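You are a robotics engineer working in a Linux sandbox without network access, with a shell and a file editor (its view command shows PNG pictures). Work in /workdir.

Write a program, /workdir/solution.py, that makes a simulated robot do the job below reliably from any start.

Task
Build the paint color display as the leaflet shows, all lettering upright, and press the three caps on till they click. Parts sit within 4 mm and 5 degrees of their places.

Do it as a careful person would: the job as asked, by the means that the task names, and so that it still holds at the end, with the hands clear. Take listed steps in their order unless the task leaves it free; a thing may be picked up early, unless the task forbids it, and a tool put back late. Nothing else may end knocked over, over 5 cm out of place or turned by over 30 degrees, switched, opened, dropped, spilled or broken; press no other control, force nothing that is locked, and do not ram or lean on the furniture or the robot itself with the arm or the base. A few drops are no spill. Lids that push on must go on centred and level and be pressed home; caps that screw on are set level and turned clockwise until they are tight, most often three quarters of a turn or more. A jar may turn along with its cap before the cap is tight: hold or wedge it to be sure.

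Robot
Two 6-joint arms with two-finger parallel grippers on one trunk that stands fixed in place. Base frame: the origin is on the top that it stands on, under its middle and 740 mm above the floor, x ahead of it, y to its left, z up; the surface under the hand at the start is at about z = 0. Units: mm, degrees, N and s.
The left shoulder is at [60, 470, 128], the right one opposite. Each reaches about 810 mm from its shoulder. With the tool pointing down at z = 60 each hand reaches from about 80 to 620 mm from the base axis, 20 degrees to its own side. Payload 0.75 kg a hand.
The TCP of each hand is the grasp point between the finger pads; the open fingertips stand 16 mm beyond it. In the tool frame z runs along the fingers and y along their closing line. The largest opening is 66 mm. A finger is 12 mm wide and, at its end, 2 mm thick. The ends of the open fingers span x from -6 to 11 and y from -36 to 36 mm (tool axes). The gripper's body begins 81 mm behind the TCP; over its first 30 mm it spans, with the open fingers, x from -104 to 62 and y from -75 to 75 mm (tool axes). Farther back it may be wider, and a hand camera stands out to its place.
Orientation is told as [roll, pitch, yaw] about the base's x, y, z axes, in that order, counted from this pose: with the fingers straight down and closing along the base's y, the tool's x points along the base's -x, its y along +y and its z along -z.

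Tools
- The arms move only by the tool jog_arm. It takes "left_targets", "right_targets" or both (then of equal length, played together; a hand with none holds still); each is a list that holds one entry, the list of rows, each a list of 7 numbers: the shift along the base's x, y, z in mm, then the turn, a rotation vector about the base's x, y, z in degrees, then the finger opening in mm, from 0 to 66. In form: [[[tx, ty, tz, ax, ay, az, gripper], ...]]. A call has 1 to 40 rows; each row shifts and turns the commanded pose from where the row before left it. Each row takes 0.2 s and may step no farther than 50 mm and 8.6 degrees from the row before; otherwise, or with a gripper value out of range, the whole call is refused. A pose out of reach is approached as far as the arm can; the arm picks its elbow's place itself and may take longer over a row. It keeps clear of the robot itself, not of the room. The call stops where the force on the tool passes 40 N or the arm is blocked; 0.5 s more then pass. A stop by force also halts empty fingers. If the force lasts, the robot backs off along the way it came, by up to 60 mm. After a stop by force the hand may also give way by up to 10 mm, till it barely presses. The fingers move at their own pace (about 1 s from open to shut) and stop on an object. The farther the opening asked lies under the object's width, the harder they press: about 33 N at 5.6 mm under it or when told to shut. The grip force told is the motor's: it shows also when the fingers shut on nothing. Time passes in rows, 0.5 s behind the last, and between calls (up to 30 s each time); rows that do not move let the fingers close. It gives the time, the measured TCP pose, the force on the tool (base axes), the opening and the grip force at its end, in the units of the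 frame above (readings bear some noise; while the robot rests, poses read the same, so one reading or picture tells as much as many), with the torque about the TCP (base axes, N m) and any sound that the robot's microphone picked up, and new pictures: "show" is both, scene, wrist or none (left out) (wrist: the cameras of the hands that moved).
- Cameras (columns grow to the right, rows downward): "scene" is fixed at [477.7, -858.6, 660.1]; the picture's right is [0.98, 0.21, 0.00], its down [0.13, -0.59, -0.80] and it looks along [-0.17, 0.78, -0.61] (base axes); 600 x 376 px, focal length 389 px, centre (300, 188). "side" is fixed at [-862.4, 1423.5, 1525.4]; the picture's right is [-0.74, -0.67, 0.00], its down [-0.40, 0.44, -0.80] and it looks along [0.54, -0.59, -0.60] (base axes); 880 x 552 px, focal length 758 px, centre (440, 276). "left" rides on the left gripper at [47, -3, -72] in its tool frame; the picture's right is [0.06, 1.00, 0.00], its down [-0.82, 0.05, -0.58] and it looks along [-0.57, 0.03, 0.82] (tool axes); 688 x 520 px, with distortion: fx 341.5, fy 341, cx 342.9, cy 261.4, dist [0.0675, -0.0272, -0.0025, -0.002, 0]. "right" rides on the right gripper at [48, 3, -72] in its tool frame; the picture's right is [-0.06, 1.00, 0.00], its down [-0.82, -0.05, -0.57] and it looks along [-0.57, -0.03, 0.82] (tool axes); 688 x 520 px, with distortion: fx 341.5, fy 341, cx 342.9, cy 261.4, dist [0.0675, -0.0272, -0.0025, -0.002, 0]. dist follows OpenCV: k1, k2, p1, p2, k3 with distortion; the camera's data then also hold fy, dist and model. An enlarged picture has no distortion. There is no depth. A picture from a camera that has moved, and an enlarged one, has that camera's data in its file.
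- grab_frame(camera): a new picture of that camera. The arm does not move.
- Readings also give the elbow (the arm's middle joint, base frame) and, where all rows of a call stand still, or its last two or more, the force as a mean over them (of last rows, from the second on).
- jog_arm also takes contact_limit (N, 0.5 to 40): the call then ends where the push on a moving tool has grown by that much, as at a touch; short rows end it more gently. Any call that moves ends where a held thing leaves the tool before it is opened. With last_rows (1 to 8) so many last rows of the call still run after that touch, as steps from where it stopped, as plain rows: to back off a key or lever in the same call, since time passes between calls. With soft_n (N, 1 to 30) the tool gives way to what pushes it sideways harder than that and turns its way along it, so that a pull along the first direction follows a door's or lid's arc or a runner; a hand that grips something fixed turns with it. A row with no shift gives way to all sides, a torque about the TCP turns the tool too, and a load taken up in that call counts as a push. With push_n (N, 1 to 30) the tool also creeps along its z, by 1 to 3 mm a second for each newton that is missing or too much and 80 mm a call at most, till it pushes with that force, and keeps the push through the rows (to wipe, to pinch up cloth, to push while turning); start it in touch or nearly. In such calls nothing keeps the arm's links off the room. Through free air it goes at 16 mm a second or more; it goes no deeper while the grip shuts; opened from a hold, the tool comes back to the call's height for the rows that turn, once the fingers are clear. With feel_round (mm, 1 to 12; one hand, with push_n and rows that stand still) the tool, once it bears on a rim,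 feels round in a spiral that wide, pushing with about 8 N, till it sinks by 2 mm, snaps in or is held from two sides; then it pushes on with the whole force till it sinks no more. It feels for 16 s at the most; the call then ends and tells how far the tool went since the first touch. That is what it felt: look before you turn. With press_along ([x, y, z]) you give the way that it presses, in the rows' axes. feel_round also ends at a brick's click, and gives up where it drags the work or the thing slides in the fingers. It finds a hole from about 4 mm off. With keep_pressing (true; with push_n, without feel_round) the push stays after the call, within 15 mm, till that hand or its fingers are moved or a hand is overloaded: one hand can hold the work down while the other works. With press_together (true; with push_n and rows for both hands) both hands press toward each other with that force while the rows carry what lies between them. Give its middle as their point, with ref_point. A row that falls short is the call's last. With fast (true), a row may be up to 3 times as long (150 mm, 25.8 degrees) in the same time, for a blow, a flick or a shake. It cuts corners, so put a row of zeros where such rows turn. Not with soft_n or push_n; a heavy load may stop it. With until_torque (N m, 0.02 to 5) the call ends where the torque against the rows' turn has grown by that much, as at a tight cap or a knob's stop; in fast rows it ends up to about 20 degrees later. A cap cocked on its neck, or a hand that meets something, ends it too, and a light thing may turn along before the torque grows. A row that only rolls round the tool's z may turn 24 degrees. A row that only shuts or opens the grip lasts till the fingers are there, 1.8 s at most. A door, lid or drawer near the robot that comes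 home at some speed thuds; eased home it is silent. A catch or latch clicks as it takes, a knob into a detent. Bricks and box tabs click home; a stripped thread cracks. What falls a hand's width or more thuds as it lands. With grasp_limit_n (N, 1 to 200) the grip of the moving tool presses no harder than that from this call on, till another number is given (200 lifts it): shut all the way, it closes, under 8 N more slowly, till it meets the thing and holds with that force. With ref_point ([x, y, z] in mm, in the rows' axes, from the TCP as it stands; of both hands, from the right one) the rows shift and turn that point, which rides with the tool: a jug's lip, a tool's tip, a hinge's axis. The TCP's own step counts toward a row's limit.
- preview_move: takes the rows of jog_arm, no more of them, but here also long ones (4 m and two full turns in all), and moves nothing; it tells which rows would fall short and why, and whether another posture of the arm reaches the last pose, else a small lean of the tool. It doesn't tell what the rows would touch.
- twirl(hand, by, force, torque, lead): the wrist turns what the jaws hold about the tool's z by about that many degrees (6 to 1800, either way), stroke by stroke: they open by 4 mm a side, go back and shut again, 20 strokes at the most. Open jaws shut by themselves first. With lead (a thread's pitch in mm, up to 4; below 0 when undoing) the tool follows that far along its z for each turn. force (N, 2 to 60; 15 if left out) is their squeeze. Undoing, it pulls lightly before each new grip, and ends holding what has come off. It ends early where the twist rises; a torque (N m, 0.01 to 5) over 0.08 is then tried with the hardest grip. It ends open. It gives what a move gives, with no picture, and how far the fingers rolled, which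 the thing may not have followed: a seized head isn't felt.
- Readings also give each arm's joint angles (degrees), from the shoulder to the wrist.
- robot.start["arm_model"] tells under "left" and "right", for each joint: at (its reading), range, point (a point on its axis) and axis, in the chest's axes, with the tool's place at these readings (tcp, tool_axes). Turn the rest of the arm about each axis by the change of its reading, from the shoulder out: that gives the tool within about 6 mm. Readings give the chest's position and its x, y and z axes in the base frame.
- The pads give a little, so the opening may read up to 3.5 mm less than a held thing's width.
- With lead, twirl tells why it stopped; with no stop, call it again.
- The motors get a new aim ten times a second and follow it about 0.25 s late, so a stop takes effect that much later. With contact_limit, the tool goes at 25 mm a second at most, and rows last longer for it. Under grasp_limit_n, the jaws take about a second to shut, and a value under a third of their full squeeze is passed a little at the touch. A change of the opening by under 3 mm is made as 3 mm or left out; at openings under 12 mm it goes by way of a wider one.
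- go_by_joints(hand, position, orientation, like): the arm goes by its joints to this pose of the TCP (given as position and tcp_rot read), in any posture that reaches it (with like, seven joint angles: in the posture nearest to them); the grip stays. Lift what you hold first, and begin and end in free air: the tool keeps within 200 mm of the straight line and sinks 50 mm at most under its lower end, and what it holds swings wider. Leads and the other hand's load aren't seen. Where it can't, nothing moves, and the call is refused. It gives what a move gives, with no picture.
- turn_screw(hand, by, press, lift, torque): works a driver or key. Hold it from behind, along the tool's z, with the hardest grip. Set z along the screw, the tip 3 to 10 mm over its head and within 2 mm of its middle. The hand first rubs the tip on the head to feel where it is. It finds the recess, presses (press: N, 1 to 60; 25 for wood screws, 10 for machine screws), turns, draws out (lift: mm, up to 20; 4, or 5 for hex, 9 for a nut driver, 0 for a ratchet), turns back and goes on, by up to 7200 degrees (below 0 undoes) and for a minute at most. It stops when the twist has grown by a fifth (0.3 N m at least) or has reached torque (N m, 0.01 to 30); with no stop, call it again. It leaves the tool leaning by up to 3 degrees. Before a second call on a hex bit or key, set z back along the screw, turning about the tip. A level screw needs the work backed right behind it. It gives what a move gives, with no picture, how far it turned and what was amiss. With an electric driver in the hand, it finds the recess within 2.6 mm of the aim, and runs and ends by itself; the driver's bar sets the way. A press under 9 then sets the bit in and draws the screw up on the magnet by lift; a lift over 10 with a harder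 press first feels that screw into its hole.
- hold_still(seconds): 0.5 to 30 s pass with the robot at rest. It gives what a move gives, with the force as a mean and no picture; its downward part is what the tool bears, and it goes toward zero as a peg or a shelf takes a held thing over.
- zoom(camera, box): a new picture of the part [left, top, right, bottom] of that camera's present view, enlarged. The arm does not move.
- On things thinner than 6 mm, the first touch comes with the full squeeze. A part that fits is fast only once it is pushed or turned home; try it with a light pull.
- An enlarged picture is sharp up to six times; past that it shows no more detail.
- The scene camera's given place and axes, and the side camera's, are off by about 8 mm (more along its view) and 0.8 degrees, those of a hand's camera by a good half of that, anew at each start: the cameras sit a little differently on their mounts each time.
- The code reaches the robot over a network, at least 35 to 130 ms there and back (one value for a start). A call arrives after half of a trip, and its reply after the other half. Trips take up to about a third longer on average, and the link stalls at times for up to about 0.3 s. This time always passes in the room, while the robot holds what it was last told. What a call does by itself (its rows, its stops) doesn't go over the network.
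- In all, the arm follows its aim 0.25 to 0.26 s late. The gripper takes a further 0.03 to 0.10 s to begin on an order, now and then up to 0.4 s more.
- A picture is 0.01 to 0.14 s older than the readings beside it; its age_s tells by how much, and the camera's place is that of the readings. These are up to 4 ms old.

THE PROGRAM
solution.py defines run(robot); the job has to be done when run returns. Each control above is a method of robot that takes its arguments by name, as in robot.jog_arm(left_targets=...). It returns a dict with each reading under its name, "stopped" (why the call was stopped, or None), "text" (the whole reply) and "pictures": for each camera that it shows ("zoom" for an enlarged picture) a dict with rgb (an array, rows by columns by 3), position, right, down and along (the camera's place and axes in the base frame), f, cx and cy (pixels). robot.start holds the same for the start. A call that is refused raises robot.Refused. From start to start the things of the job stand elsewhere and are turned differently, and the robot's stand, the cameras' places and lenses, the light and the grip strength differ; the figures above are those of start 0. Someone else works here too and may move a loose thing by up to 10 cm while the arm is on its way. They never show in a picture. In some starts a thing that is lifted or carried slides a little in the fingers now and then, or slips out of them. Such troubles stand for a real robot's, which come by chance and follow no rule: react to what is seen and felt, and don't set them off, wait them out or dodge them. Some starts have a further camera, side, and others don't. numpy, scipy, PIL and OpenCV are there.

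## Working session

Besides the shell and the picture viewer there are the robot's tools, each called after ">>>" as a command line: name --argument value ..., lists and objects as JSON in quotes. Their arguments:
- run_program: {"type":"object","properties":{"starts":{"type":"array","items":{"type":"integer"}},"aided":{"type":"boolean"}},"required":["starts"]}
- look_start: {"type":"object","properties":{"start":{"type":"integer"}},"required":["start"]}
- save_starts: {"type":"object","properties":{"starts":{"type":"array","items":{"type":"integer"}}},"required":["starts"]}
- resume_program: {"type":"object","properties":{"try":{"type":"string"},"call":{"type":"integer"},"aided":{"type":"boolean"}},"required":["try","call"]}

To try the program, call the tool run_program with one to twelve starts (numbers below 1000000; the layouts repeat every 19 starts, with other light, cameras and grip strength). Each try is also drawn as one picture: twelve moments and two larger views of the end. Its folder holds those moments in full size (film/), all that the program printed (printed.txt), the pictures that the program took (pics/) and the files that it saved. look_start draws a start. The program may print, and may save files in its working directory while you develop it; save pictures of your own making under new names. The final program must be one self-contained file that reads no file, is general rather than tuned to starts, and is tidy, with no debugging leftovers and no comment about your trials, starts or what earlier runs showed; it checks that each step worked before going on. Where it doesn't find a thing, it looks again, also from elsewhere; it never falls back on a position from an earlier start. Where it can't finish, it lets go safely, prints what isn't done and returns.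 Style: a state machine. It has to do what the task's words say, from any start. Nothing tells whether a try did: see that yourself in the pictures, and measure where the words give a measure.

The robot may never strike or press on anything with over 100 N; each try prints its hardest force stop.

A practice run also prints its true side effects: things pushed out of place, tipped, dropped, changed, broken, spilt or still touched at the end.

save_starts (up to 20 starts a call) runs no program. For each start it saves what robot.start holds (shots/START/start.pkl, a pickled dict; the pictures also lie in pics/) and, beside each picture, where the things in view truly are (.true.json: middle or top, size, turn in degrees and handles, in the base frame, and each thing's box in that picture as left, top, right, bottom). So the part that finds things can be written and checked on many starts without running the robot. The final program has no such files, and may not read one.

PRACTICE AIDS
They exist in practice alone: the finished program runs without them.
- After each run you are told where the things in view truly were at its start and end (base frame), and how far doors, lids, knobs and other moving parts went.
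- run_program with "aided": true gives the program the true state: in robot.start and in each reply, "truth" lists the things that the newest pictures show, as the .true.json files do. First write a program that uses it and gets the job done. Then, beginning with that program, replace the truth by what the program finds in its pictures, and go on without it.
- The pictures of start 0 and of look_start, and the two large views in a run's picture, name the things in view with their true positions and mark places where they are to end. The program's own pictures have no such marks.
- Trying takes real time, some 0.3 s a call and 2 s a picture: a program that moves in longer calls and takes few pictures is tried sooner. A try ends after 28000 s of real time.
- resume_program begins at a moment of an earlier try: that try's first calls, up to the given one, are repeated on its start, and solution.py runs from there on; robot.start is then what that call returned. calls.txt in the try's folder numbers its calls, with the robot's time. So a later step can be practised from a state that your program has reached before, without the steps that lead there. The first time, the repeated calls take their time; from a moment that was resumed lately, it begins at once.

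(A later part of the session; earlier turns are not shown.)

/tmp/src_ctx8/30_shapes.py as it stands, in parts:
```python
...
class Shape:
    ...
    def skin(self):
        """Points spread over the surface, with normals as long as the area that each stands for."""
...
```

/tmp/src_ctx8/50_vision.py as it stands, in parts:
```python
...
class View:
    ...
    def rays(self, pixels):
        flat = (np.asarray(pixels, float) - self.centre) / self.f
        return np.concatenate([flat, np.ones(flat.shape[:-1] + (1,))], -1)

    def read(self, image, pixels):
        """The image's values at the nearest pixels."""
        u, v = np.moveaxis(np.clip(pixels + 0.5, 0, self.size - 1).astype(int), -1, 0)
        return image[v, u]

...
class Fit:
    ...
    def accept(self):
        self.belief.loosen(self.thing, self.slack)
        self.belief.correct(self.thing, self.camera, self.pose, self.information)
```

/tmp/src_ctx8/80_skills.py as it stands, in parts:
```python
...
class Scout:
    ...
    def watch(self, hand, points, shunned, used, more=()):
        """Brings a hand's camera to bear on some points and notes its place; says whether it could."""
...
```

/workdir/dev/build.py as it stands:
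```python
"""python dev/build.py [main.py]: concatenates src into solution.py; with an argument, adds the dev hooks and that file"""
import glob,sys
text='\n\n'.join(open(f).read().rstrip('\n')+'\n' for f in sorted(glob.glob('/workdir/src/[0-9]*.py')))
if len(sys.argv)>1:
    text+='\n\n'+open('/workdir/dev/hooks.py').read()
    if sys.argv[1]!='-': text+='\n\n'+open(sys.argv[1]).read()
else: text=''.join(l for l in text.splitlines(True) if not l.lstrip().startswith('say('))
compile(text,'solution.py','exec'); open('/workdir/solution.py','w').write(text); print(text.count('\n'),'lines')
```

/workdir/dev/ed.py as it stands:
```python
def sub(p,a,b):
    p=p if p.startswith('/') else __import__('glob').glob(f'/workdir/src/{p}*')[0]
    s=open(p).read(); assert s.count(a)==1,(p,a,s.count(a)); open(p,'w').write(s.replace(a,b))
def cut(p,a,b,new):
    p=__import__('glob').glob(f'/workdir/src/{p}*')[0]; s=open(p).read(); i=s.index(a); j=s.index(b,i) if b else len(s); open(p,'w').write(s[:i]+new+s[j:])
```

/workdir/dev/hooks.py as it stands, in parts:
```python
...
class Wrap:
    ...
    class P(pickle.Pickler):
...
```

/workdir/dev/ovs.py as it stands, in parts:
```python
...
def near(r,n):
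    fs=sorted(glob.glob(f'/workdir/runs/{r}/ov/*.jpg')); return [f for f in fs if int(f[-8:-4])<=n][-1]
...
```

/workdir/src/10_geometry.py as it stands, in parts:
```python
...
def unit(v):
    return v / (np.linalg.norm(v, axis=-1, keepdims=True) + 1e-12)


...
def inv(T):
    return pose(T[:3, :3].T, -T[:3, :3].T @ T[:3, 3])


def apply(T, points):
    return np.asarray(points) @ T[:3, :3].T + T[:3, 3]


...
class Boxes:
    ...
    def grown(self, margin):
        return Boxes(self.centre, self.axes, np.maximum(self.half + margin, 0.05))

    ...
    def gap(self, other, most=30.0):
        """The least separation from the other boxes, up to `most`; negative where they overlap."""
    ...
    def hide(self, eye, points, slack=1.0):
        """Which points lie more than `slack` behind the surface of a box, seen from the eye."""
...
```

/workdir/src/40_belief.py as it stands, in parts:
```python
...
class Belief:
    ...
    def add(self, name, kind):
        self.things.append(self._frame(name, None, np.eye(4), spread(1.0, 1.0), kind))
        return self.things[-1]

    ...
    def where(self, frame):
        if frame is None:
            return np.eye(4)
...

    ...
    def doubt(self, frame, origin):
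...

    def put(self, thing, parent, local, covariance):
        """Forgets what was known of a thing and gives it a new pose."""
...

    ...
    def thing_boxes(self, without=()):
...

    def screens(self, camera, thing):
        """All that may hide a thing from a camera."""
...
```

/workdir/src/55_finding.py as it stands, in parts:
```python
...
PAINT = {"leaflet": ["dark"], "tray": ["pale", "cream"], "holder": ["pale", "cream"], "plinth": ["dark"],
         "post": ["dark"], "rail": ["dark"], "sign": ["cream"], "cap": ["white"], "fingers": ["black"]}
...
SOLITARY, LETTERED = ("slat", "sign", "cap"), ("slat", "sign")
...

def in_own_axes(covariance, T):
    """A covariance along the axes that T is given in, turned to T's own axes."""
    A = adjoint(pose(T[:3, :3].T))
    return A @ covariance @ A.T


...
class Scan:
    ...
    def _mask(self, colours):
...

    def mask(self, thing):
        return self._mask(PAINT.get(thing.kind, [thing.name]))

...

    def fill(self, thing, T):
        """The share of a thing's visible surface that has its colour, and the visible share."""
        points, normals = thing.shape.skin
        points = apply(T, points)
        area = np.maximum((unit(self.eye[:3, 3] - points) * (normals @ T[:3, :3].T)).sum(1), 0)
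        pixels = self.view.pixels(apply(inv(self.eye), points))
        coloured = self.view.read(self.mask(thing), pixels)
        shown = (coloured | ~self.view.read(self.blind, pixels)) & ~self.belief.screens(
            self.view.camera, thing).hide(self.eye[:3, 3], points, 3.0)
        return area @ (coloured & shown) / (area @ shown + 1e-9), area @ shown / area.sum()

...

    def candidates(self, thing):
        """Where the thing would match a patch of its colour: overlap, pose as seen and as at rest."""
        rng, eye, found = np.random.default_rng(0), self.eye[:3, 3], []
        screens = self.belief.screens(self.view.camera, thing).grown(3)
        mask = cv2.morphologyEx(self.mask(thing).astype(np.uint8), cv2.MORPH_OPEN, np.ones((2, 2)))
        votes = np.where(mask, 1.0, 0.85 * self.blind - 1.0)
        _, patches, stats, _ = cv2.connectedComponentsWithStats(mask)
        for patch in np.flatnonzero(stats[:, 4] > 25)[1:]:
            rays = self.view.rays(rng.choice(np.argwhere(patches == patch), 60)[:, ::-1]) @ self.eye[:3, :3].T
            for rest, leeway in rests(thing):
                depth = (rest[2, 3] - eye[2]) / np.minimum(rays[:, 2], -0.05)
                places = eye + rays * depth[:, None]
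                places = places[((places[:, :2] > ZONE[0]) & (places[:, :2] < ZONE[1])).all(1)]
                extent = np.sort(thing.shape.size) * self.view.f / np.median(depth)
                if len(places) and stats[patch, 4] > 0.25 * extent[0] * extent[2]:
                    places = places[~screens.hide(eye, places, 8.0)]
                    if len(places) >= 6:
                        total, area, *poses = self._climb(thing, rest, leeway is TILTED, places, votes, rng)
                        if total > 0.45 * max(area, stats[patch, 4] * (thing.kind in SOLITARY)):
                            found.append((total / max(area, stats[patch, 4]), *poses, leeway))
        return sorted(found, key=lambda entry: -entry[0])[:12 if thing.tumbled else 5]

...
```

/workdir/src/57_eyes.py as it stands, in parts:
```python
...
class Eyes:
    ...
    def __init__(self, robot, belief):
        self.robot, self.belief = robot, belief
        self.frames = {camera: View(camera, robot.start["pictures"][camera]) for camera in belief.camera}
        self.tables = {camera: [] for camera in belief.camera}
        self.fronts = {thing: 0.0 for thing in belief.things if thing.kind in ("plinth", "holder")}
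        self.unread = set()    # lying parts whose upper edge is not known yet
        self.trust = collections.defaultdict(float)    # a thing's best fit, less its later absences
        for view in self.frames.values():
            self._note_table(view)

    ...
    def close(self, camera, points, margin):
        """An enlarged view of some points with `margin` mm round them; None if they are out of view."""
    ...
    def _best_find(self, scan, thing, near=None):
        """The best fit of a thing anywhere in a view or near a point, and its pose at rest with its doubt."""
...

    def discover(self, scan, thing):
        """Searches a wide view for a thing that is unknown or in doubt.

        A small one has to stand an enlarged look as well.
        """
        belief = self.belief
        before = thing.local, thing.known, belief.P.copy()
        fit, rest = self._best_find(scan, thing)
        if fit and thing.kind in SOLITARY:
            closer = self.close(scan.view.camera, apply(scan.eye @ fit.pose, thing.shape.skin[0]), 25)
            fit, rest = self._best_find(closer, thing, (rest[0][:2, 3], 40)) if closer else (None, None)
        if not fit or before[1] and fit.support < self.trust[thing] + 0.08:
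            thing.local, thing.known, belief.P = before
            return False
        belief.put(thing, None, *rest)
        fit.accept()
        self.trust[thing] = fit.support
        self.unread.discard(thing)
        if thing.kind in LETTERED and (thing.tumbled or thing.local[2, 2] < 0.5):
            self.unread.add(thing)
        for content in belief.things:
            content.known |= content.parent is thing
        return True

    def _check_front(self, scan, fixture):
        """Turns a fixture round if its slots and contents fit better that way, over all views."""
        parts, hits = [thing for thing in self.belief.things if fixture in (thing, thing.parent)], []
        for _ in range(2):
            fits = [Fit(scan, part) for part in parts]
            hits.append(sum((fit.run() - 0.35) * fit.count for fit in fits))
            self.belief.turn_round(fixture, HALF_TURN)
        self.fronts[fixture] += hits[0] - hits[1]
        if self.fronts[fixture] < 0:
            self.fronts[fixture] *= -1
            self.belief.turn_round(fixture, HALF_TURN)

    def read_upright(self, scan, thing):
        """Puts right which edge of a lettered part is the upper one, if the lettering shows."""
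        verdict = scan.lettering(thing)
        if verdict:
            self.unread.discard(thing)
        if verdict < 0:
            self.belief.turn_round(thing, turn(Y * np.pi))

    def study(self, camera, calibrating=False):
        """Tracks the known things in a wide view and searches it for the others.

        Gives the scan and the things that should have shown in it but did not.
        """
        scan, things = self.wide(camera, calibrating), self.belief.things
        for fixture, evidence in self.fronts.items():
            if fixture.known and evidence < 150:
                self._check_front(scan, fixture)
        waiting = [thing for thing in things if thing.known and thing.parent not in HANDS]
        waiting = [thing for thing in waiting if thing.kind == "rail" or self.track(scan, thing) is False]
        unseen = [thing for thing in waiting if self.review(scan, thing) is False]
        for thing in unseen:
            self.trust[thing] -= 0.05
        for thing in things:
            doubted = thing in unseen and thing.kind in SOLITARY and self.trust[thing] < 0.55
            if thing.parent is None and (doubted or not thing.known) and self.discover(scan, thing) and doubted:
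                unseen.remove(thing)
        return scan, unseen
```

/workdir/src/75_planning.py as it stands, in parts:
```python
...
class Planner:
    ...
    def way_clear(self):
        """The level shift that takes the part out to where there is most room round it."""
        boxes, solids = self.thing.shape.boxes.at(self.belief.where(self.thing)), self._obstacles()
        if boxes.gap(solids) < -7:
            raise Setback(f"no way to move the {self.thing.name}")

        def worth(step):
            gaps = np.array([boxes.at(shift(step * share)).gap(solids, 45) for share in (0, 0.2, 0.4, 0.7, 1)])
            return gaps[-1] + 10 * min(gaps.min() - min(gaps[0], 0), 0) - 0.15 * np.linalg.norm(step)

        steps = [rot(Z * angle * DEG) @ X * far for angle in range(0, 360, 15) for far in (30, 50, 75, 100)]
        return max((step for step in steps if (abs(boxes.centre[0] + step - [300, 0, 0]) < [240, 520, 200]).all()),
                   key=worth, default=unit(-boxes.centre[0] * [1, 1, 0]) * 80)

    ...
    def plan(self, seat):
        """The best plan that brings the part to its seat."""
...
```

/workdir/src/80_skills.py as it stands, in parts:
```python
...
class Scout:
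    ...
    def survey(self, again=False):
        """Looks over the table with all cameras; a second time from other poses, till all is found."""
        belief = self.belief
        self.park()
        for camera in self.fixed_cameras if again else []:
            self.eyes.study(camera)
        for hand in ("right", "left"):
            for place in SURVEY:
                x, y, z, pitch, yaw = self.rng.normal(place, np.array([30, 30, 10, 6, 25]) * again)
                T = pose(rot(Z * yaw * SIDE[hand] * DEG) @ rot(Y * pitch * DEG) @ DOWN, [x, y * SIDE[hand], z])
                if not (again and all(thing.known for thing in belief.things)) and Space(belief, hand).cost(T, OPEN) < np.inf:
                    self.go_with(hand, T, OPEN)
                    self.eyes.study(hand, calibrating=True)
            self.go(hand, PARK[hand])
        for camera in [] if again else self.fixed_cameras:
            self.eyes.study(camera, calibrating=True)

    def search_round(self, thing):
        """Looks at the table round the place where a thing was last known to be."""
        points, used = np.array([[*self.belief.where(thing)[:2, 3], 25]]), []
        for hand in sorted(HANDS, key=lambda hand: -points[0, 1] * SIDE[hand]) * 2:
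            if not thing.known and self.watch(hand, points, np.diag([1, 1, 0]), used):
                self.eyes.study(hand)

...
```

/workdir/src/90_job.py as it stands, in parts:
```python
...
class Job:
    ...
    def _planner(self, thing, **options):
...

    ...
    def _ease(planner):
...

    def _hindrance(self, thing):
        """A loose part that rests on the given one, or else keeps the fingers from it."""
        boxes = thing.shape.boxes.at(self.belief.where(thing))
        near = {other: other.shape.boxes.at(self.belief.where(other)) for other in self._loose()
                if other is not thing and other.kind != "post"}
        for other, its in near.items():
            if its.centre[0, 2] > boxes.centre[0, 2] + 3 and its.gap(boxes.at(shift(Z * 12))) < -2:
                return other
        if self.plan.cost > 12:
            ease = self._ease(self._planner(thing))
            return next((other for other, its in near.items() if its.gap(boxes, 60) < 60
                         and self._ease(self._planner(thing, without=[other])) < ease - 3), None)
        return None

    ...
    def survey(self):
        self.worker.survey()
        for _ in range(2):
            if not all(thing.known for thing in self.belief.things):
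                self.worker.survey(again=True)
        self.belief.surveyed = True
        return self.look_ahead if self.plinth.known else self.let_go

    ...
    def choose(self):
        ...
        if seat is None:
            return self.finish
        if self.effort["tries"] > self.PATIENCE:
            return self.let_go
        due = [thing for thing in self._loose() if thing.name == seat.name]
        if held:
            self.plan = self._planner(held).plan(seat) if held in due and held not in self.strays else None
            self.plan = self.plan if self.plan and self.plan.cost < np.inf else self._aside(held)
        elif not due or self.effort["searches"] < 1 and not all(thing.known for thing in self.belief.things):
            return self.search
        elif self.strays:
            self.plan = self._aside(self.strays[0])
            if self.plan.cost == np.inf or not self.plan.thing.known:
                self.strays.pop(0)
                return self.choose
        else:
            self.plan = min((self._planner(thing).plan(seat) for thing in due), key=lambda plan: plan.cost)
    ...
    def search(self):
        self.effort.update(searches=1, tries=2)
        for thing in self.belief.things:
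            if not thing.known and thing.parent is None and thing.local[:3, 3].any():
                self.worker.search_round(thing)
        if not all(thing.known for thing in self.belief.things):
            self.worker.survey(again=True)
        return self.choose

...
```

```bash
cd /workdir; cat > /tmp/e.py <<'EOF'
exec(open('/workdir/dev/ed.py').read())
cut('55','    def fill(','    def candidates','''    def _taken(self, thing, pixels):
        """Which pixels show other known things of the colour of a tumbled part that has no lettering."""
        if thing.kind in LETTERED or not thing.tumbled:
            return np.zeros(len(pixels), bool)
        unlike = [other for other in self.belief.things if other is thing or paint(other) != paint(thing)]
        ends = apply(self.eye, self.view.rays(pixels) * 1500)
        return self.belief.thing_boxes(unlike).grown(3).hide(self.eye[:3, 3], ends)

    def fill(self, thing, T):
        """The share of a thing's visible surface that has its colour, and the visible share."""
        points, normals = thing.shape.skin
        points = apply(T, points)
        area = np.maximum((unit(self.eye[:3, 3] - points) * (normals @ T[:3, :3].T)).sum(1), 0)
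        pixels = self.view.pixels(apply(inv(self.eye), points))
        coloured = self.view.read(self.mask(thing), pixels)
        shown = (coloured | ~self.view.read(self.blind, pixels)) & ~self.belief.screens(
            self.view.camera, thing).hide(self.eye[:3, 3], points, 3.0)
        own = (coloured & shown) * (1 - 0.35 * self._taken(thing, pixels))
        return area @ own / (area @ shown + 1e-9), area @ shown / area.sum()

    def lettering(self, thing, T):
        """1 if a part at T shows its lettering upright, -1 if upside down, 0 if blank; None if not to be told.

        The lettering is a band of fine contrast that lies toward the upper edge of either face.
        """
        view, eye = self.view, apply(inv(T), self.eye[:3, 3])
        x, z = np.meshgrid(np.arange(-32, 32, 0.4), [-6, -5, -4, -3, 3, 4, 5, 6])
        points = apply(T, np.c_[x.ravel(), np.full(x.size, np.sign(eye[1]) * thing.shape.size[1] / 2), z.ravel()])
        pixels = view.pixels(apply(inv(self.eye), points))
        hidden = self.belief.screens(view.camera, thing).grown(3).hide(self.eye[:3, 3], points, 5.0)
        usable = (view.read(view.valid, pixels) & ~hidden).reshape(x.shape).all(0)
        usable = usable[1:] & usable[:-1]
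        if abs(unit(eye)[1]) < 0.25 or usable.mean() < 0.3 or view.f / np.linalg.norm(eye) < 2:
            return None
        tones = cv2.remap(view.tones, pixels.reshape(*x.shape, 2).astype(np.float32), None, cv2.INTER_LINEAR)
        lower, upper = (np.diff(tones.mean(2))[:, usable] ** 2).reshape(2, -1).mean(1) + 0.012
        return 1 if upper > 5 * lower else -1 if lower > 5 * upper else 0 if lower + upper < 0.04 else None

''')
sub('55','''        return self._mask(PAINT.get(thing.kind, [thing.name]))''','''        return self._mask(paint(thing))''')
sub('55','''def in_own_axes(''','''def paint(thing):
    return PAINT.get(thing.kind, [thing.name])


def in_own_axes(''')
sub('55','''        votes = np.where(mask, 1.0, 0.85 * self.blind - 1.0)
''','''        grid = np.mgrid[:self.view.size[1]:4, :self.view.size[0]:4][::-1]
        taken = self._taken(thing, grid.reshape(2, -1).T).reshape(grid[0].shape).astype(np.uint8)
        taken = cv2.resize(taken, mask.shape[::-1], interpolation=cv2.INTER_NEAREST)
        votes, mask = np.where(mask, 1.0 - 0.65 * taken, 0.85 * self.blind - 1.0), mask * (1 - taken)
''')
sub('57','''        self.unread = set()    # lying parts whose upper edge is not known yet
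''','''        self.unread = set()    # parts whose lettering has not been made out yet
''')
cut('57','    def discover','    def _check_front','''    def discover(self, scan, thing):
        """Searches a wide view for a thing that is unknown or in doubt.

        A small one has to stand an enlarged look as well, and lettering outweighs any fit without.
        """
        belief, lettering = self.belief, None
        before = thing.local, thing.known, belief.P.copy()
        fit, rest = self._best_find(scan, thing)
        if fit and thing.kind in SOLITARY:
            scan = self.close(scan.view.camera, apply(scan.eye @ fit.pose, thing.shape.skin[0]), 25)
            fit, rest = self._best_find(scan, thing, (rest[0][:2, 3], 40)) if scan else (None, None)
        if fit and thing.kind in LETTERED:
            lettering = scan.lettering(thing, scan.eye @ fit.pose)
        if not fit or lettering == 0 or before[1] and not lettering and fit.support < self.trust[thing] + 0.08:
            thing.local, thing.known, belief.P = before
            return False
        belief.put(thing, None, *rest)
        fit.accept()
        self.trust[thing] = fit.support
        if thing.kind in LETTERED:
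            self.unread.add(thing)
            self.read_upright(scan, thing)
        for content in belief.things:
            content.known |= content.parent is thing
        return True

    def missing(self):
        """The things that are unknown, or have tumbled and are not made sure of yet."""
        return [thing for thing in self.belief.things if not thing.known or thing.tumbled and thing in self.unread]

''')
sub('57','''        verdict = scan.lettering(thing)
        if verdict:
            self.unread.discard(thing)
        if verdict < 0:
''','''        verdict = scan.lettering(thing, self.belief.where(thing))
        if verdict:
            self.unread.discard(thing)
        if verdict == -1:
''')
sub('57','''            doubted = thing in unseen and thing.kind in SOLITARY and self.trust[thing] < 0.55
            if thing.parent is None and (doubted or not thing.known) and self.discover(scan, thing) and doubted:
                unseen.remove(thing)
''','''            doubted = thing in unseen and (thing.tumbled or thing.kind in SOLITARY and self.trust[thing] < 0.55)
            wanted = doubted or not thing.known or thing in self.unread
            if thing.parent is None and wanted and self.discover(scan, thing) and thing in unseen:
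                unseen.remove(thing)
''')
sub('80','if not (again and all(thing.known for thing in belief.things)) and','if (self.eyes.missing() or not again) and')
sub('80','if not thing.known and self.watch(','if thing in self.eyes.missing() and self.watch(')
sub('90','''            if not all(thing.known for thing in self.belief.things):
                self.worker.survey(again=True)
        self.belief''','''            if self.worker.eyes.missing():
                self.worker.survey(again=True)
        self.belief''')
sub('90','''        if not all(thing.known for thing in self.belief.things):
            self.worker.survey(again=True)
        return self.choose''','''        if self.worker.eyes.missing():
            self.worker.survey(again=True)
        return self.choose''')
sub('90','''< 1 and not all(thing.known for thing in self.belief.things):''','''< 1 and self.worker.eyes.missing():''')
sub('90','''        for thing in self.belief.things:
            if not thing.known and thing.parent is None and thing.local[:3, 3].any():''','''        for thing in self.worker.eyes.missing():
            if thing.tumbled:''')
sub('90','''            return next((other for other, its in near.items() if its.gap(boxes, 60) < 60
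                         and self._ease(self._planner(thing, without=[other])) < ease - 3), None)
        return None''','''            freeing = (other for other, its in near.items() if its.gap(boxes, 60) < 60
                       and self._ease(self._planner(thing, without=[other])) < ease - 3)
            hemming = (other for other, its in near.items() if self.plan.cost == np.inf and its.gap(boxes) < 25)
            return next(itertools.chain(freeing, hemming), None)
        return None''')
sub('75','for far in (30, 50, 75, 100)]','for far in (30, 50, 75, 110, 150)]')
sub('75','for share in (0, 0.2, 0.4, 0.7, 1)]','for share in np.linspace(0, 1, 9)]')
sub('75','- 0.15 * np.linalg.norm(step)','- 0.08 * np.linalg.norm(step)')
EOF
python /tmp/e.py; sed -n '/def survey/,/def search_round/p' src/80*| head -8; python dev/tdrop.py post rail cap 65.0 65.5 66.11| awk '{$3="";print}' | sed 's/\[[^]]*\] t/t/' | cut -c1-70 | paste - - 
```

```text
    def survey(self, again=False):
        """Looks over the table with all cameras; a second time from other poses, till all is found."""
        belief = self.belief
        self.park()
        for camera in self.fixed_cameras if again else []:
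            self.eyes.study(camera)
        for hand in ("right", "left"):
            for place in SURVEY:
62.1.0 rail  t180 err [-1. 3. -0.] tilt 0 sup 0.94 2.5s	62.1.1 rail  t180 err [-2. 3. -1.] tilt 0 sup 0.80 1.6s
62.2.0 cap  t90 err [1. 3. 1.] tilt 90 sup 0.81 2.6s	62.2.1 cap  t90 err [1. 3. 1.] tilt 90 sup 0.81 2.0s
62.3.0 cap  t0 err [ 4. 3. -3.] tilt 0 sup 0.61 2.1s	62.3.1 cap  t0 err [ 3. 4. -1.] tilt 0 sup 0.69 1.4s
65.0.0 sign  t77 NOT FOUND 1.4s	65.0.1 sign  t77 NOT FOUND 1.3s
65.1.0 rail  t0 err [-1. 13. -5.] tilt 6 sup 0.80 2.3s	65.1.1 rail  t0 err [-2. 5. 1.] tilt 0 sup 0.77 1.8s
65.2.0 cap  t90 err [1. 5. 1.] tilt 90 sup 0.86 1.5s	65.2.1 cap  t90 err [0. 5. 1.] tilt 90 sup 0.88 1.7s
65.4.0 cap  t90 err [2. 3. 1.] tilt 90 sup 0.77 3.5s	65.4.1 cap  t90 NOT FOUND 2.6s
65.5.0 red  t90 err [-0. 2. -3.] tilt 83 sup 0.78 3.9s	65.5.1 red  t90 err [-0. 4. 0.] tilt 84 sup 0.84 3.9s
65.11.0 post  t90 err [1. 3. 1.] tilt 90 sup 0.74 6.2s	65.11.1 post  t90 err [0. 2. 1.] tilt 90 sup 0.77 6.2s
65.12.0 post  t90 err [-1. 3. 5.] tilt 91 sup 0.81 3.9s	65.12.1 post  t90 err [1. 3. 3.] tilt 90 sup 0.80 7.1s
65.13.0 post  t0 err [-0. 3. 3.] tilt 1 sup 0.68 5.7s	65.13.1 post  t0 err [-1. 11. 0.] tilt 0 sup 0.64 4.7s
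66.1.0 rail  t180 err [-3. 1. -1.] tilt 1 sup 0.67 2.2s	66.1.1 rail  t180 err [-1. -0. -1.] tilt 0 sup 0.90 1.9s
66.2.0 cap  t90 err [-8. -1. 1.] tilt 90 sup 0.78 2.5s	66.2.1 cap  t90 err [-8. -0. 1.] tilt 90 sup 0.83 2.5s
66.3.0 cap  t158 err [-5. -1. 1.] tilt 158 sup 0.88 2.4s	66.3.1 cap  t158 err [-4. -1. 1.] tilt 158 sup 0.87 2.5s
66.11.0 white  t90 err [-1. 1. 1.] tilt 90 sup 0.87 5.1s	66.11.1 white  t90 err [ 0. 2. -2.] tilt 94 sup 0.80 3.2s
66.13.0 post  t104 NOT FOUND 5.0s	66.13.1 post  t104 err [-5. 2. 1.] tilt 105 sup 0.70 5.3s
66.14.0 post  t70 err [-3. -0. -0.] tilt 71 sup 0.74 5.8s	66.14.1 post  t70 err [-3. -0. -1.] tilt 71 sup 0.82 5.0s
66.15.0 post  t90 err [-5. -3. 2.] tilt 90 sup 0.83 5.4s	66.15.1 post  t90 err [-5. -3. 1.] tilt 89 sup 0.71 4.9s
```

```bash
cd /workdir; ls; ls src dev; wc -l src/*; cat dev/b.sh; cat dev/hooks.py; cat dev/main.py
```

```text
dev
pics
runs
shots
solution.py
src
start0
dev:
__pycache__
b.sh
bel
build.py
cal1.pkl
cmp.py
ed.py
fit0.py
hooks.py
kin.py
lib.py
log.sh
main.py
mkbel.py
mont.py
off.py
ov.py
ovs.py
pfit.py
st.sh
tdrop.py
tplan.py
truth.txt
xlib.py

src:
00_head.py
10_geometry.py
20_kinematics.py
30_shapes.py
40_belief.py
50_vision.py
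55_finding.py
57_eyes.py
60_motion.py
70_space.py
75_planning.py
80_skills.py
85_handling.py
87_fitting.py
90_job.py
    27 src/00_head.py
   135 src/10_geometry.py
    98 src/20_kinematics.py
   185 src/30_shapes.py
   175 src/40_belief.py
   161 src/50_vision.py
   173 src/55_finding.py
   242 src/57_eyes.py
   197 src/60_motion.py
   102 src/70_space.py
   283 src/75_planning.py
   157 src/80_skills.py
   171 src/85_handling.py
   190 src/87_fitting.py
   223 src/90_job.py
  2519 total
#!/bin/bash
# dev/b.sh [stop] [run call]: dev build
cd /workdir
R=None; [ -n "$2" ] && R="'/workdir/runs/$2/state/$(printf %04d $3).pkl'"
(echo "STOP=${1:-99}; RESUME=$R; DROPP=${DROPP:-0}"; cat dev/main.py $EXP) > /tmp/main.py; python dev/build.py /tmp/main.py
# ======== development hooks (never in the final program)
import pickle,time,os,json,sys
np.set_printoptions(precision=2,suppress=True,linewidth=200)
KEEP=True
DEV=dict(n=0,truth=[],calls=0,t0=time.time(),pending=None,time=0)
def say(*a): print(f"[{DEV['calls']} {DEV['time']:.0f}s]",*a,flush=True)
class Wrap:
    def __init__(s,r): s._r=r; s.start=r.start; s.Refused=r.Refused; DEV['truth']=r.start.get('truth') or []
    def __getattr__(s,n):
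        f=getattr(s._r,n)
        def g(**k):
            DEV['calls']+=1; r=f(**k); DEV['time']=r.get('time_s',DEV['time'])
            if r.get('truth'): DEV['truth']=r['truth']
            for key in r:
                if 'sound' in key or 'heard' in key: say('SOUND',key,r[key])
            if r.get('stopped'): say('STOPPED',r['stopped'])
            return r
        return g
def flush_overlay():
    p=DEV['pending']
    if not p: return
    if p.get('raw') and KEEP:
        os.makedirs('raw',exist_ok=True); v=p['view']; pickle.dump((v.camera,v.f,v.centre,cv2.imencode('.jpg',v.rgb,[1,97])[1],p['raw']),open(f"raw/{p['n']:04d}.pkl",'wb'))
    DEV['pending']=None; im=np.clip(p['view'].rgb*1.25,0,255).astype(np.uint8); txt=[]
    for name,px,m,ok,t in p['fits']:
        for u,k in zip(px,m): cv2.circle(im,tuple(np.round(u).astype(int)),1,((0,255,0) if ok else (0,200,255)) if k>.4 else (255,0,0),-1)
        txt.append(t)
    if p['view'].camera in HANDS: im=np.ascontiguousarray(im[::-1,::-1])
    cv2.putText(im,f"{p['n']} {p['view'].camera}",(4,16),0,.6,(255,0,255),2)
    os.makedirs('ov',exist_ok=True); cv2.imwrite(f"ov/{p['n']:04d}.jpg",im[...,::-1],[1,88])
    say(f"  pic{p['n']} {p['view'].camera} f{p['view'].f:.0f}",' '.join(txt))
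_scan0=Eyes._scan
def _scan(self,view):
    flush_overlay(); DEV['pending']=dict(view=view,n=DEV['calls'],fits=[]); return _scan0(self,view)
Eyes._scan=_scan
def note_fit(f,ok):
    p=DEV['pending']
    if p and f.view is p['view'] and hasattr(f,'match') and len(f.match)==len(f.pixels):
        d=untwist(inv(f.expected)@f.pose)
        if p['view'].f>400: p.setdefault('raw',[]).append((f.thing.name,f.thing.kind,f.pose,f.support,ok,(f.screens.centre,f.screens.axes,f.screens.half)))
        p['fits'].append((f.thing.name,f.pixels,f.match,ok,f"{'' if ok else '!'}{f.thing.name}:{f.support:.2f}/{f.surprise:.1f}"+(f"/{np.linalg.norm(d[:3]):.1f}mm" if f.thing.kind!='fingers' else '')))
_acc0=Fit.accept
def _acc(f): note_fit(f,True); _acc0(f)
Fit.accept=_acc
_run0=Fit.run
def _run(f,start=None):
    DEV.setdefault('last',f); return _run0(f,start)
Fit.run=_run
_track0=Eyes.track
def _track(self,scan,thing,*a,**k):
    DEV.pop('last',None); r=_track0(self,scan,thing,*a,**k)
    if r is False: note_fit(DEV['last'],False)
    return r
Eyes.track=_track
def dump_belief(b,name):
    d=dict(P=b.P,error=b.error,joints=b.joints,opening=b.opening,mount=b.mount,
        frames={k:{n:f.local for n,f in getattr(b,k).items()} for k in('base','camera','fingers')},
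        things=[(t.name,t.kind,t.known,t.parent if t.parent is None or t.parent in HANDS else b.things.index(t.parent),t.local) for t in b.things])
    pickle.dump(d,open(name,'wb'))
def save_job(job):
    """pickles the job's whole state for a resume at this call"""
    sk=job.worker; os.makedirs('state',exist_ok=True); sh={id(v):k for k,v in SHAPES.items()}
    class P(pickle.Pickler):
        def persistent_id(s,o):
            if o is job.robot: return 'robot'
            if id(o) in sh: return 'shape:'+sh[id(o)]
            if o is sk.eyes.frames: return 'frames'
            if o is sk.arms.reading: return 'reading'
            if isinstance(o,type) and o.__name__ in CLASSES: return 'class:'+o.__name__
    def flat(o): return o
    d=dict(job=job,frames={c:dict(f=v.f,centre=v.centre,size=v.size,valid=np.packbits(v.valid)) for c,v in sk.eyes.frames.items()})
    P(open(f"state/{DEV['calls']:04d}.pkl",'wb')).dump(d)
CLASSES={'Job','Worker','Belief','Frame','Arms','Eyes','Seat','Plan','Hold','Grip','Boxes','Fitting'}
def load_job(path,robot):
    frames={}
    class U(pickle.Unpickler):
        def persistent_load(s,k):
            return robot if k=='robot' else frames if k=='frames' else robot.start if k=='reading' else SHAPES[k[6:]] if k.startswith('shape') else globals()[k[6:]]
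    d=U(open(path,'rb')).load()
    for c,v in d['frames'].items():
        w=View.__new__(View); w.camera,w.f,w.centre,w.size=c,v['f'],v['centre'],v['size']; w.valid=np.unpackbits(v['valid'])[:w.size.prod()].reshape(w.size[::-1])>0; frames[c]=w
    return d['job']
MOVES=[]
_play0=Arms._play
def _play(self,hand,aims,**o):
    e=dict(call=DEV['calls']+1,hand=hand,aim0=self.aim[hand].copy(),aims=np.array(aims),q0=self.belief.joints[hand].copy(),way=self.way[hand].copy(),opt=o,anch=self.anchored[hand],why=sys._getframe(1).f_code.co_name+'<'+sys._getframe(2).f_code.co_name,trim=self.trim[hand].copy(),grip=self.grip[hand])
    try: _play0(self,hand,aims,**o)
    finally:
        e.update(q1=self.belief.joints[hand].copy(),force=self.reading.get(hand+'_force'),torque=self.reading.get(hand+'_wrist_torque'),raw=self.reading.get(hand+'_joint angles'),width=self.belief.opening[hand])
        with open('moves.pkl','ab') as f: pickle.dump(e,f)
Arms._play=_play
def gd(h):
    if h is None: return ''
    g=h.grip; T=g.tool@PAD; z=T[:3,2]
    return f"{h.hand[0].upper()}{'E' if abs(g.tool[2,1])>.7 else ''}x{T[0,3]:.0f}p{np.degrees(np.arccos(min(1,abs(z[1] if abs(g.tool[2,1])>.7 else z[2])))):.0f}{'' if np.allclose(h.skew,np.eye(4)) else 'skew'}{'tight' if h.spare<SPARE else ''}"
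def truth_line(job):
    b=job.belief; pl=[t for t in DEV['truth'] if t['name']=='display plinth']
    if not pl: return
    P=inv(pose(rot(Z*pl[0]['yaw']*DEG),pl[0]['centre'])); out=[]
    for t in DEV['truth']:
        p=apply(P,t['centre'])
        if t is not pl[0] and abs(p[0])<135 and abs(p[1])<50: out.append(f"{t['name'].split()[0]}{np.round(p).astype(int).tolist()}y{(t['yaw']-pl[0]['yaw']+90)%180-90:.0f}t{t.get('tilt',0)}".replace(' ',''))
    say('TRUTH plinth',pl[0]['centre'],pl[0]['yaw'],*out)
def _state(name):
    f=getattr(Job,name)
    @functools.wraps(f)
    def g(self):
        flush_overlay(); n=sum(s.thing is not None for s in self.seats); p=self.plan
        if name=='choose' and n!=DEV.get('n_done'): truth_line(self); DEV['n_done']=n
        if n>=STOP and name=='choose': return None
        if name=='look_ahead': say('FOUND',[t.name for t in self.belief.things if not t.known],{t.name:round(v) for t,v in self.worker.eyes.fronts.items()},[t.name for t in self.worker.eyes.unread])
        if name not in('choose','enter','lower'): say('STATE',name,n,self.seat and self.seat.name,*[t.name+'?' for t in self.strays],*([p.thing.name,f'{p.cost:.1f}',gd(p.first),p.way,gd(p.second)] if name in('pick','hover','hand_over','set_down') else []),f'cpu {time.process_time():.0f}')
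        if name not in('survey','choose','lower'): save_job(self)
        return f(self)
    setattr(Job,name,g)
for _n in [n for n,f in vars(Job).items() if callable(f) and n not in('run','__init__') and not n.startswith('_')]: _state(_n)
def run(robot):
    robot=Wrap(robot)
    try:
        if RESUME:
            job=load_job(RESUME,robot); DEV['calls']=int(RESUME[-8:-4])
            for a,b in zip(job.seats,leaflet_steps()): a.__dict__.update({k:v for k,v in b.__dict__.items() if k not in('thing','posts')})
        else: job=Job(robot)
        experiment(job) if 'experiment' in globals() else job.run()
    except Exception:
        import traceback; print(traceback.format_exc())
    flush_overlay(); say('END',f"{time.time()-DEV['t0']:.0f}s wall"); print(' '*2500)
_sweep0=Arms.sweep
def _sweep(self,hand,corners,pace):
    held=[t for t in self.belief.things if t.parent==hand]
    rng=DEV.setdefault('rng',np.random.default_rng(int(os.getcwd().split('start')[1].split('_')[0])+DEV['calls']))
    if held and DROPP and not getattr(held[0],'dropped',0) and rng.uniform()<DROPP:
        held[0].dropped=1; here=self.belief.joints[hand]; k=int(rng.integers(len(corners))); a=([here]+list(corners))[k]
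        _sweep0(self,hand,list(corners[:k])+[a+rng.uniform(.1,1)*(corners[k]-a)],pace)
        say('DROP',held[0].name,np.round(self.belief.where(held[0])[:3,3])); self.set_grip(hand,50.); self.robot.hold_still(seconds=1); self.set_grip(hand,0.)
        self.aim[hand],self.anchored[hand]=self.belief.joints[hand],False; raise Setback('test drop')
    _sweep0(self,hand,corners,pace)
Arms.sweep=_sweep
_disc0=Eyes.discover
def _disc(self,scan,thing):
    r=_disc0(self,scan,thing)
    if r and thing.tumbled:
        T=self.belief.where(thing); t=min(DEV['truth'],key=lambda t:np.linalg.norm(t['centre']-T[:3,3]),default=None)
        say('REFOUND',thing.name,np.round(T[:3,3]),f"t{np.degrees(np.arccos(np.clip(T[2,2],-1,1))):.0f}",'nearest',t and (t['name'],t['centre'],t.get('tilt')))
    return r
Eyes.discover=_disc
```

```bash
cd /workdir; cat src/90_job.py
```

```text
# ---------------------------------------------------------------------------- the state machine

class Job:
    """Each state is a method that does one step and returns the next state."""

    PATIENCE = 20    # how many tries and setbacks one part may cost

    def __init__(self, robot):
        self.robot, self.worker = robot, Worker(robot)
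        self.belief, self.plinth, self.seats = self.worker.belief, self.worker.plinth, self.worker.seats
        self.plan, self.fitting = None, None
        self.strays, self.failed, self.effort = [], [], collections.Counter()
        self.state = self.survey

    def run(self):
        while self.state:
            try:
                self.state = self.state()
            except (Setback, self.robot.Refused) as trouble:
                print(trouble)
                self.state = {self.let_go: self.finish, self.finish: self.report}.get(self.state, self.recover)

    @property
    def seat(self):
        """The first seat that is still empty."""
        return next((seat for seat in self.seats if seat.thing is None), None)

    def _loose(self):
        seated = [seat.thing for seat in self.seats]
        return [thing for thing in self.worker.parts if thing.known and thing not in seated]

    def _held(self):
        return self.worker.held("left") or self.worker.held("right")

    def _planner(self, thing, **options):
        return Planner(self.belief, self.plinth, thing, failed=self.failed, **options)

    def _later(self, thing):
        """A planner for the time when the display has grown to where a part is due."""
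        due = max(k for k, seat in enumerate(self.seats) if seat.name == thing.name)
        T = self.belief.where(self.plinth)
        return self._planner(thing, more=[SHAPES[seat.kind].boxes.at(T @ seat.place) for seat in self.seats[:due]])

    def _aside(self, thing):
        return self._later(thing).aside(self._planner(thing).picks())

    @staticmethod
    def _ease(planner):
        return min([hold.cost for hold in planner.picks()], default=50.0)

    def _hindrance(self, thing):
        """A loose part that rests on the given one, or else keeps the fingers from it."""
        boxes = thing.shape.boxes.at(self.belief.where(thing))
        near = {other: other.shape.boxes.at(self.belief.where(other)) for other in self._loose()
                if other is not thing and other.kind != "post"}
        for other, its in near.items():
            if its.centre[0, 2] > boxes.centre[0, 2] + 3 and its.gap(boxes.at(shift(Z * 12))) < -2:
                return other
        if self.plan.cost > 12:
            ease = self._ease(self._planner(thing))
            freeing = (other for other, its in near.items() if its.gap(boxes, 60) < 60
                       and self._ease(self._planner(thing, without=[other])) < ease - 3)
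            hemming = (other for other, its in near.items() if self.plan.cost == np.inf and its.gap(boxes) < 25)
            return next(itertools.chain(freeing, hemming), None)
        return None

    # -- the states

    def survey(self):
        self.worker.survey()
        for _ in range(2):
            if self.worker.eyes.missing():
                self.worker.survey(again=True)
        self.belief.surveyed = True
        return self.look_ahead if self.plinth.known else self.let_go

    def look_ahead(self):
        """Notes the parts that the growing display would hem in."""
        plinth = self.plinth.shape.boxes.at(self.belief.where(self.plinth))
        for thing in self._loose():
            if thing.kind != "post" and thing.shape.boxes.at(self.belief.where(thing)).gap(plinth, 100) < 100:
                if self._ease(self._later(thing)) > max(self._ease(self._planner(thing)) + 1.5, 3.0):
                    self.strays.append(thing)
        return self.choose

    def choose(self):
        """Decides what to do next, from what the hands hold and which seat is next."""
        self.worker.note_losses()
        seat, held, self.fitting = self.seat, self._held(), None
        if seat is None:
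            return self.finish
        if self.effort["tries"] > self.PATIENCE:
            return self.let_go
        due = [thing for thing in self._loose() if thing.name == seat.name]
        if held:
            self.plan = self._planner(held).plan(seat) if held in due and held not in self.strays else None
            self.plan = self.plan if self.plan and self.plan.cost < np.inf else self._aside(held)
        elif not due or self.effort["searches"] < 1 and self.worker.eyes.missing():
            return self.search
        elif self.strays:
            self.plan = self._aside(self.strays[0])
            if self.plan.cost == np.inf or not self.plan.thing.known:
                self.strays.pop(0)
                return self.choose
        else:
            self.plan = min((self._planner(thing).plan(seat) for thing in due), key=lambda plan: plan.cost)
        hindrance = None if held else self._hindrance(self.plan.thing)
        if hindrance and self.effort[hindrance] < 2:
            self.effort[hindrance] += 1
            self.strays.insert(0, hindrance)
            return self.choose
        if self.plan.cost < np.inf:
            return {"seat": self.hover, "air": self.hand_over, "table": self.set_down}[self.plan.way] if held else self.pick
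        if self.plan.thing.parent is None:
            return self.drag
        raise Setback(f"no way to move the {self.plan.thing.name}")

    def search(self):
        self.effort.update(searches=1, tries=2)
        for thing in self.worker.eyes.missing():
            if thing.tumbled:
                self.worker.search_round(thing)
        if self.worker.eyes.missing():
            self.worker.survey(again=True)
        return self.choose

    def drag(self):
        self.effort["tries"] += 1
        self.worker.drag(self.plan.thing)
        return self.choose

    def pick(self):
        self.effort["tries"] += 1
        self.worker.take(self.plan.thing, self.plan.first)
        return self.choose

    def hand_over(self):
        self.effort["tries"] += 1
        giver = self.plan.first
        self.worker.make_room(giver.hand, [self.plan.place @ giver.grip.tool])
        self.worker.go(giver.hand, self.plan.place @ giver.grip.tool)
        self.worker.take(self.plan.thing, self.plan.second)
        return self.choose

    def set_down(self):
        self.worker.set_down(self.plan.thing, self.plan.place)
        if self.plan.thing in self.strays:
            self.strays = [thing for thing in self.strays if thing is not self.plan.thing]
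            self.effort["tries"] -= 1
        return self.choose

    def hover(self):
        self.fitting = Fitting(self.worker, self.plan.thing, self.seat)
        self.fitting.hover()
        return self.enter

    def enter(self):
        self.fitting.enter()
        return self.lower

    def lower(self):
        self.fitting.lower()
        return self.check

    def check(self):
        """A cap has to have clicked; any other part has to be seen in its seat."""
        seat, fitting = self.seat, self.fitting
        if not (seat.kind == "cap" and fitting.clicked):
            if not fitting.behold():
                self.worker.find_display()
                if not fitting.behold():
                    self.belief.lose(fitting.thing)
                    raise Setback(f"the {seat.name} is not in its place")
            offset = fitting.offset()
            say('CHECK', offset / [1, 1, 1, DEG, DEG, DEG])
            if seat.kind == "cap" or np.linalg.norm(offset[:3]) > 3 or np.linalg.norm(offset[3:]) > 4 * DEG:
                self.effort.update(tries=1, presses=1)
                print(f"the {seat.name} is not home yet")
                return self.press if seat.kind != "post" and self.effort["presses"] % 3 else self.choose
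        seat.thing, self.failed, self.effort = fitting.thing, [], collections.Counter()
        return self.choose

    def press(self):
        self.fitting.press()
        return self.check

    def recover(self):
        """After a setback: notes what was lost, gets the hands free, and shuns the hold that failed."""
        self.effort["tries"] += 1
        if self.effort["tries"] > self.PATIENCE + 2:
            return self.let_go
        if self.plan and self.plan.first:
            self.failed.append(self.plan.second if self.plan.way == "air" and self._held() else self.plan.first)
        self.worker.note_losses()
        self.worker.back_off()
        fitting = self.fitting
        if fitting:
            self.worker.find_display()
            near = np.linalg.norm((self.belief.where(fitting.thing) - fitting.seat.pose(self.belief, self.plinth))[:2, 3])
            if not (fitting.thing.known or fitting.left) and near < 10:
                fitting.leave()    # it may have fallen into its guides
                return self.check
        return self.choose if self.belief.surveyed else self.survey

    def let_go(self):
        """Puts down what is still held."""
        held = self._held()
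        plan = held and self._aside(held)
        if plan and plan.cost < np.inf:
            self.worker.set_down(held, plan.place)
        return self.finish

    def finish(self):
        self.worker.park()
        return self.report

    def report(self):
        missing = [seat.name for seat in self.seats if seat.thing is None]
        print("not done: " + ", ".join(missing) if missing else "the display is built")


def run(robot):
    Job(robot).run()
```

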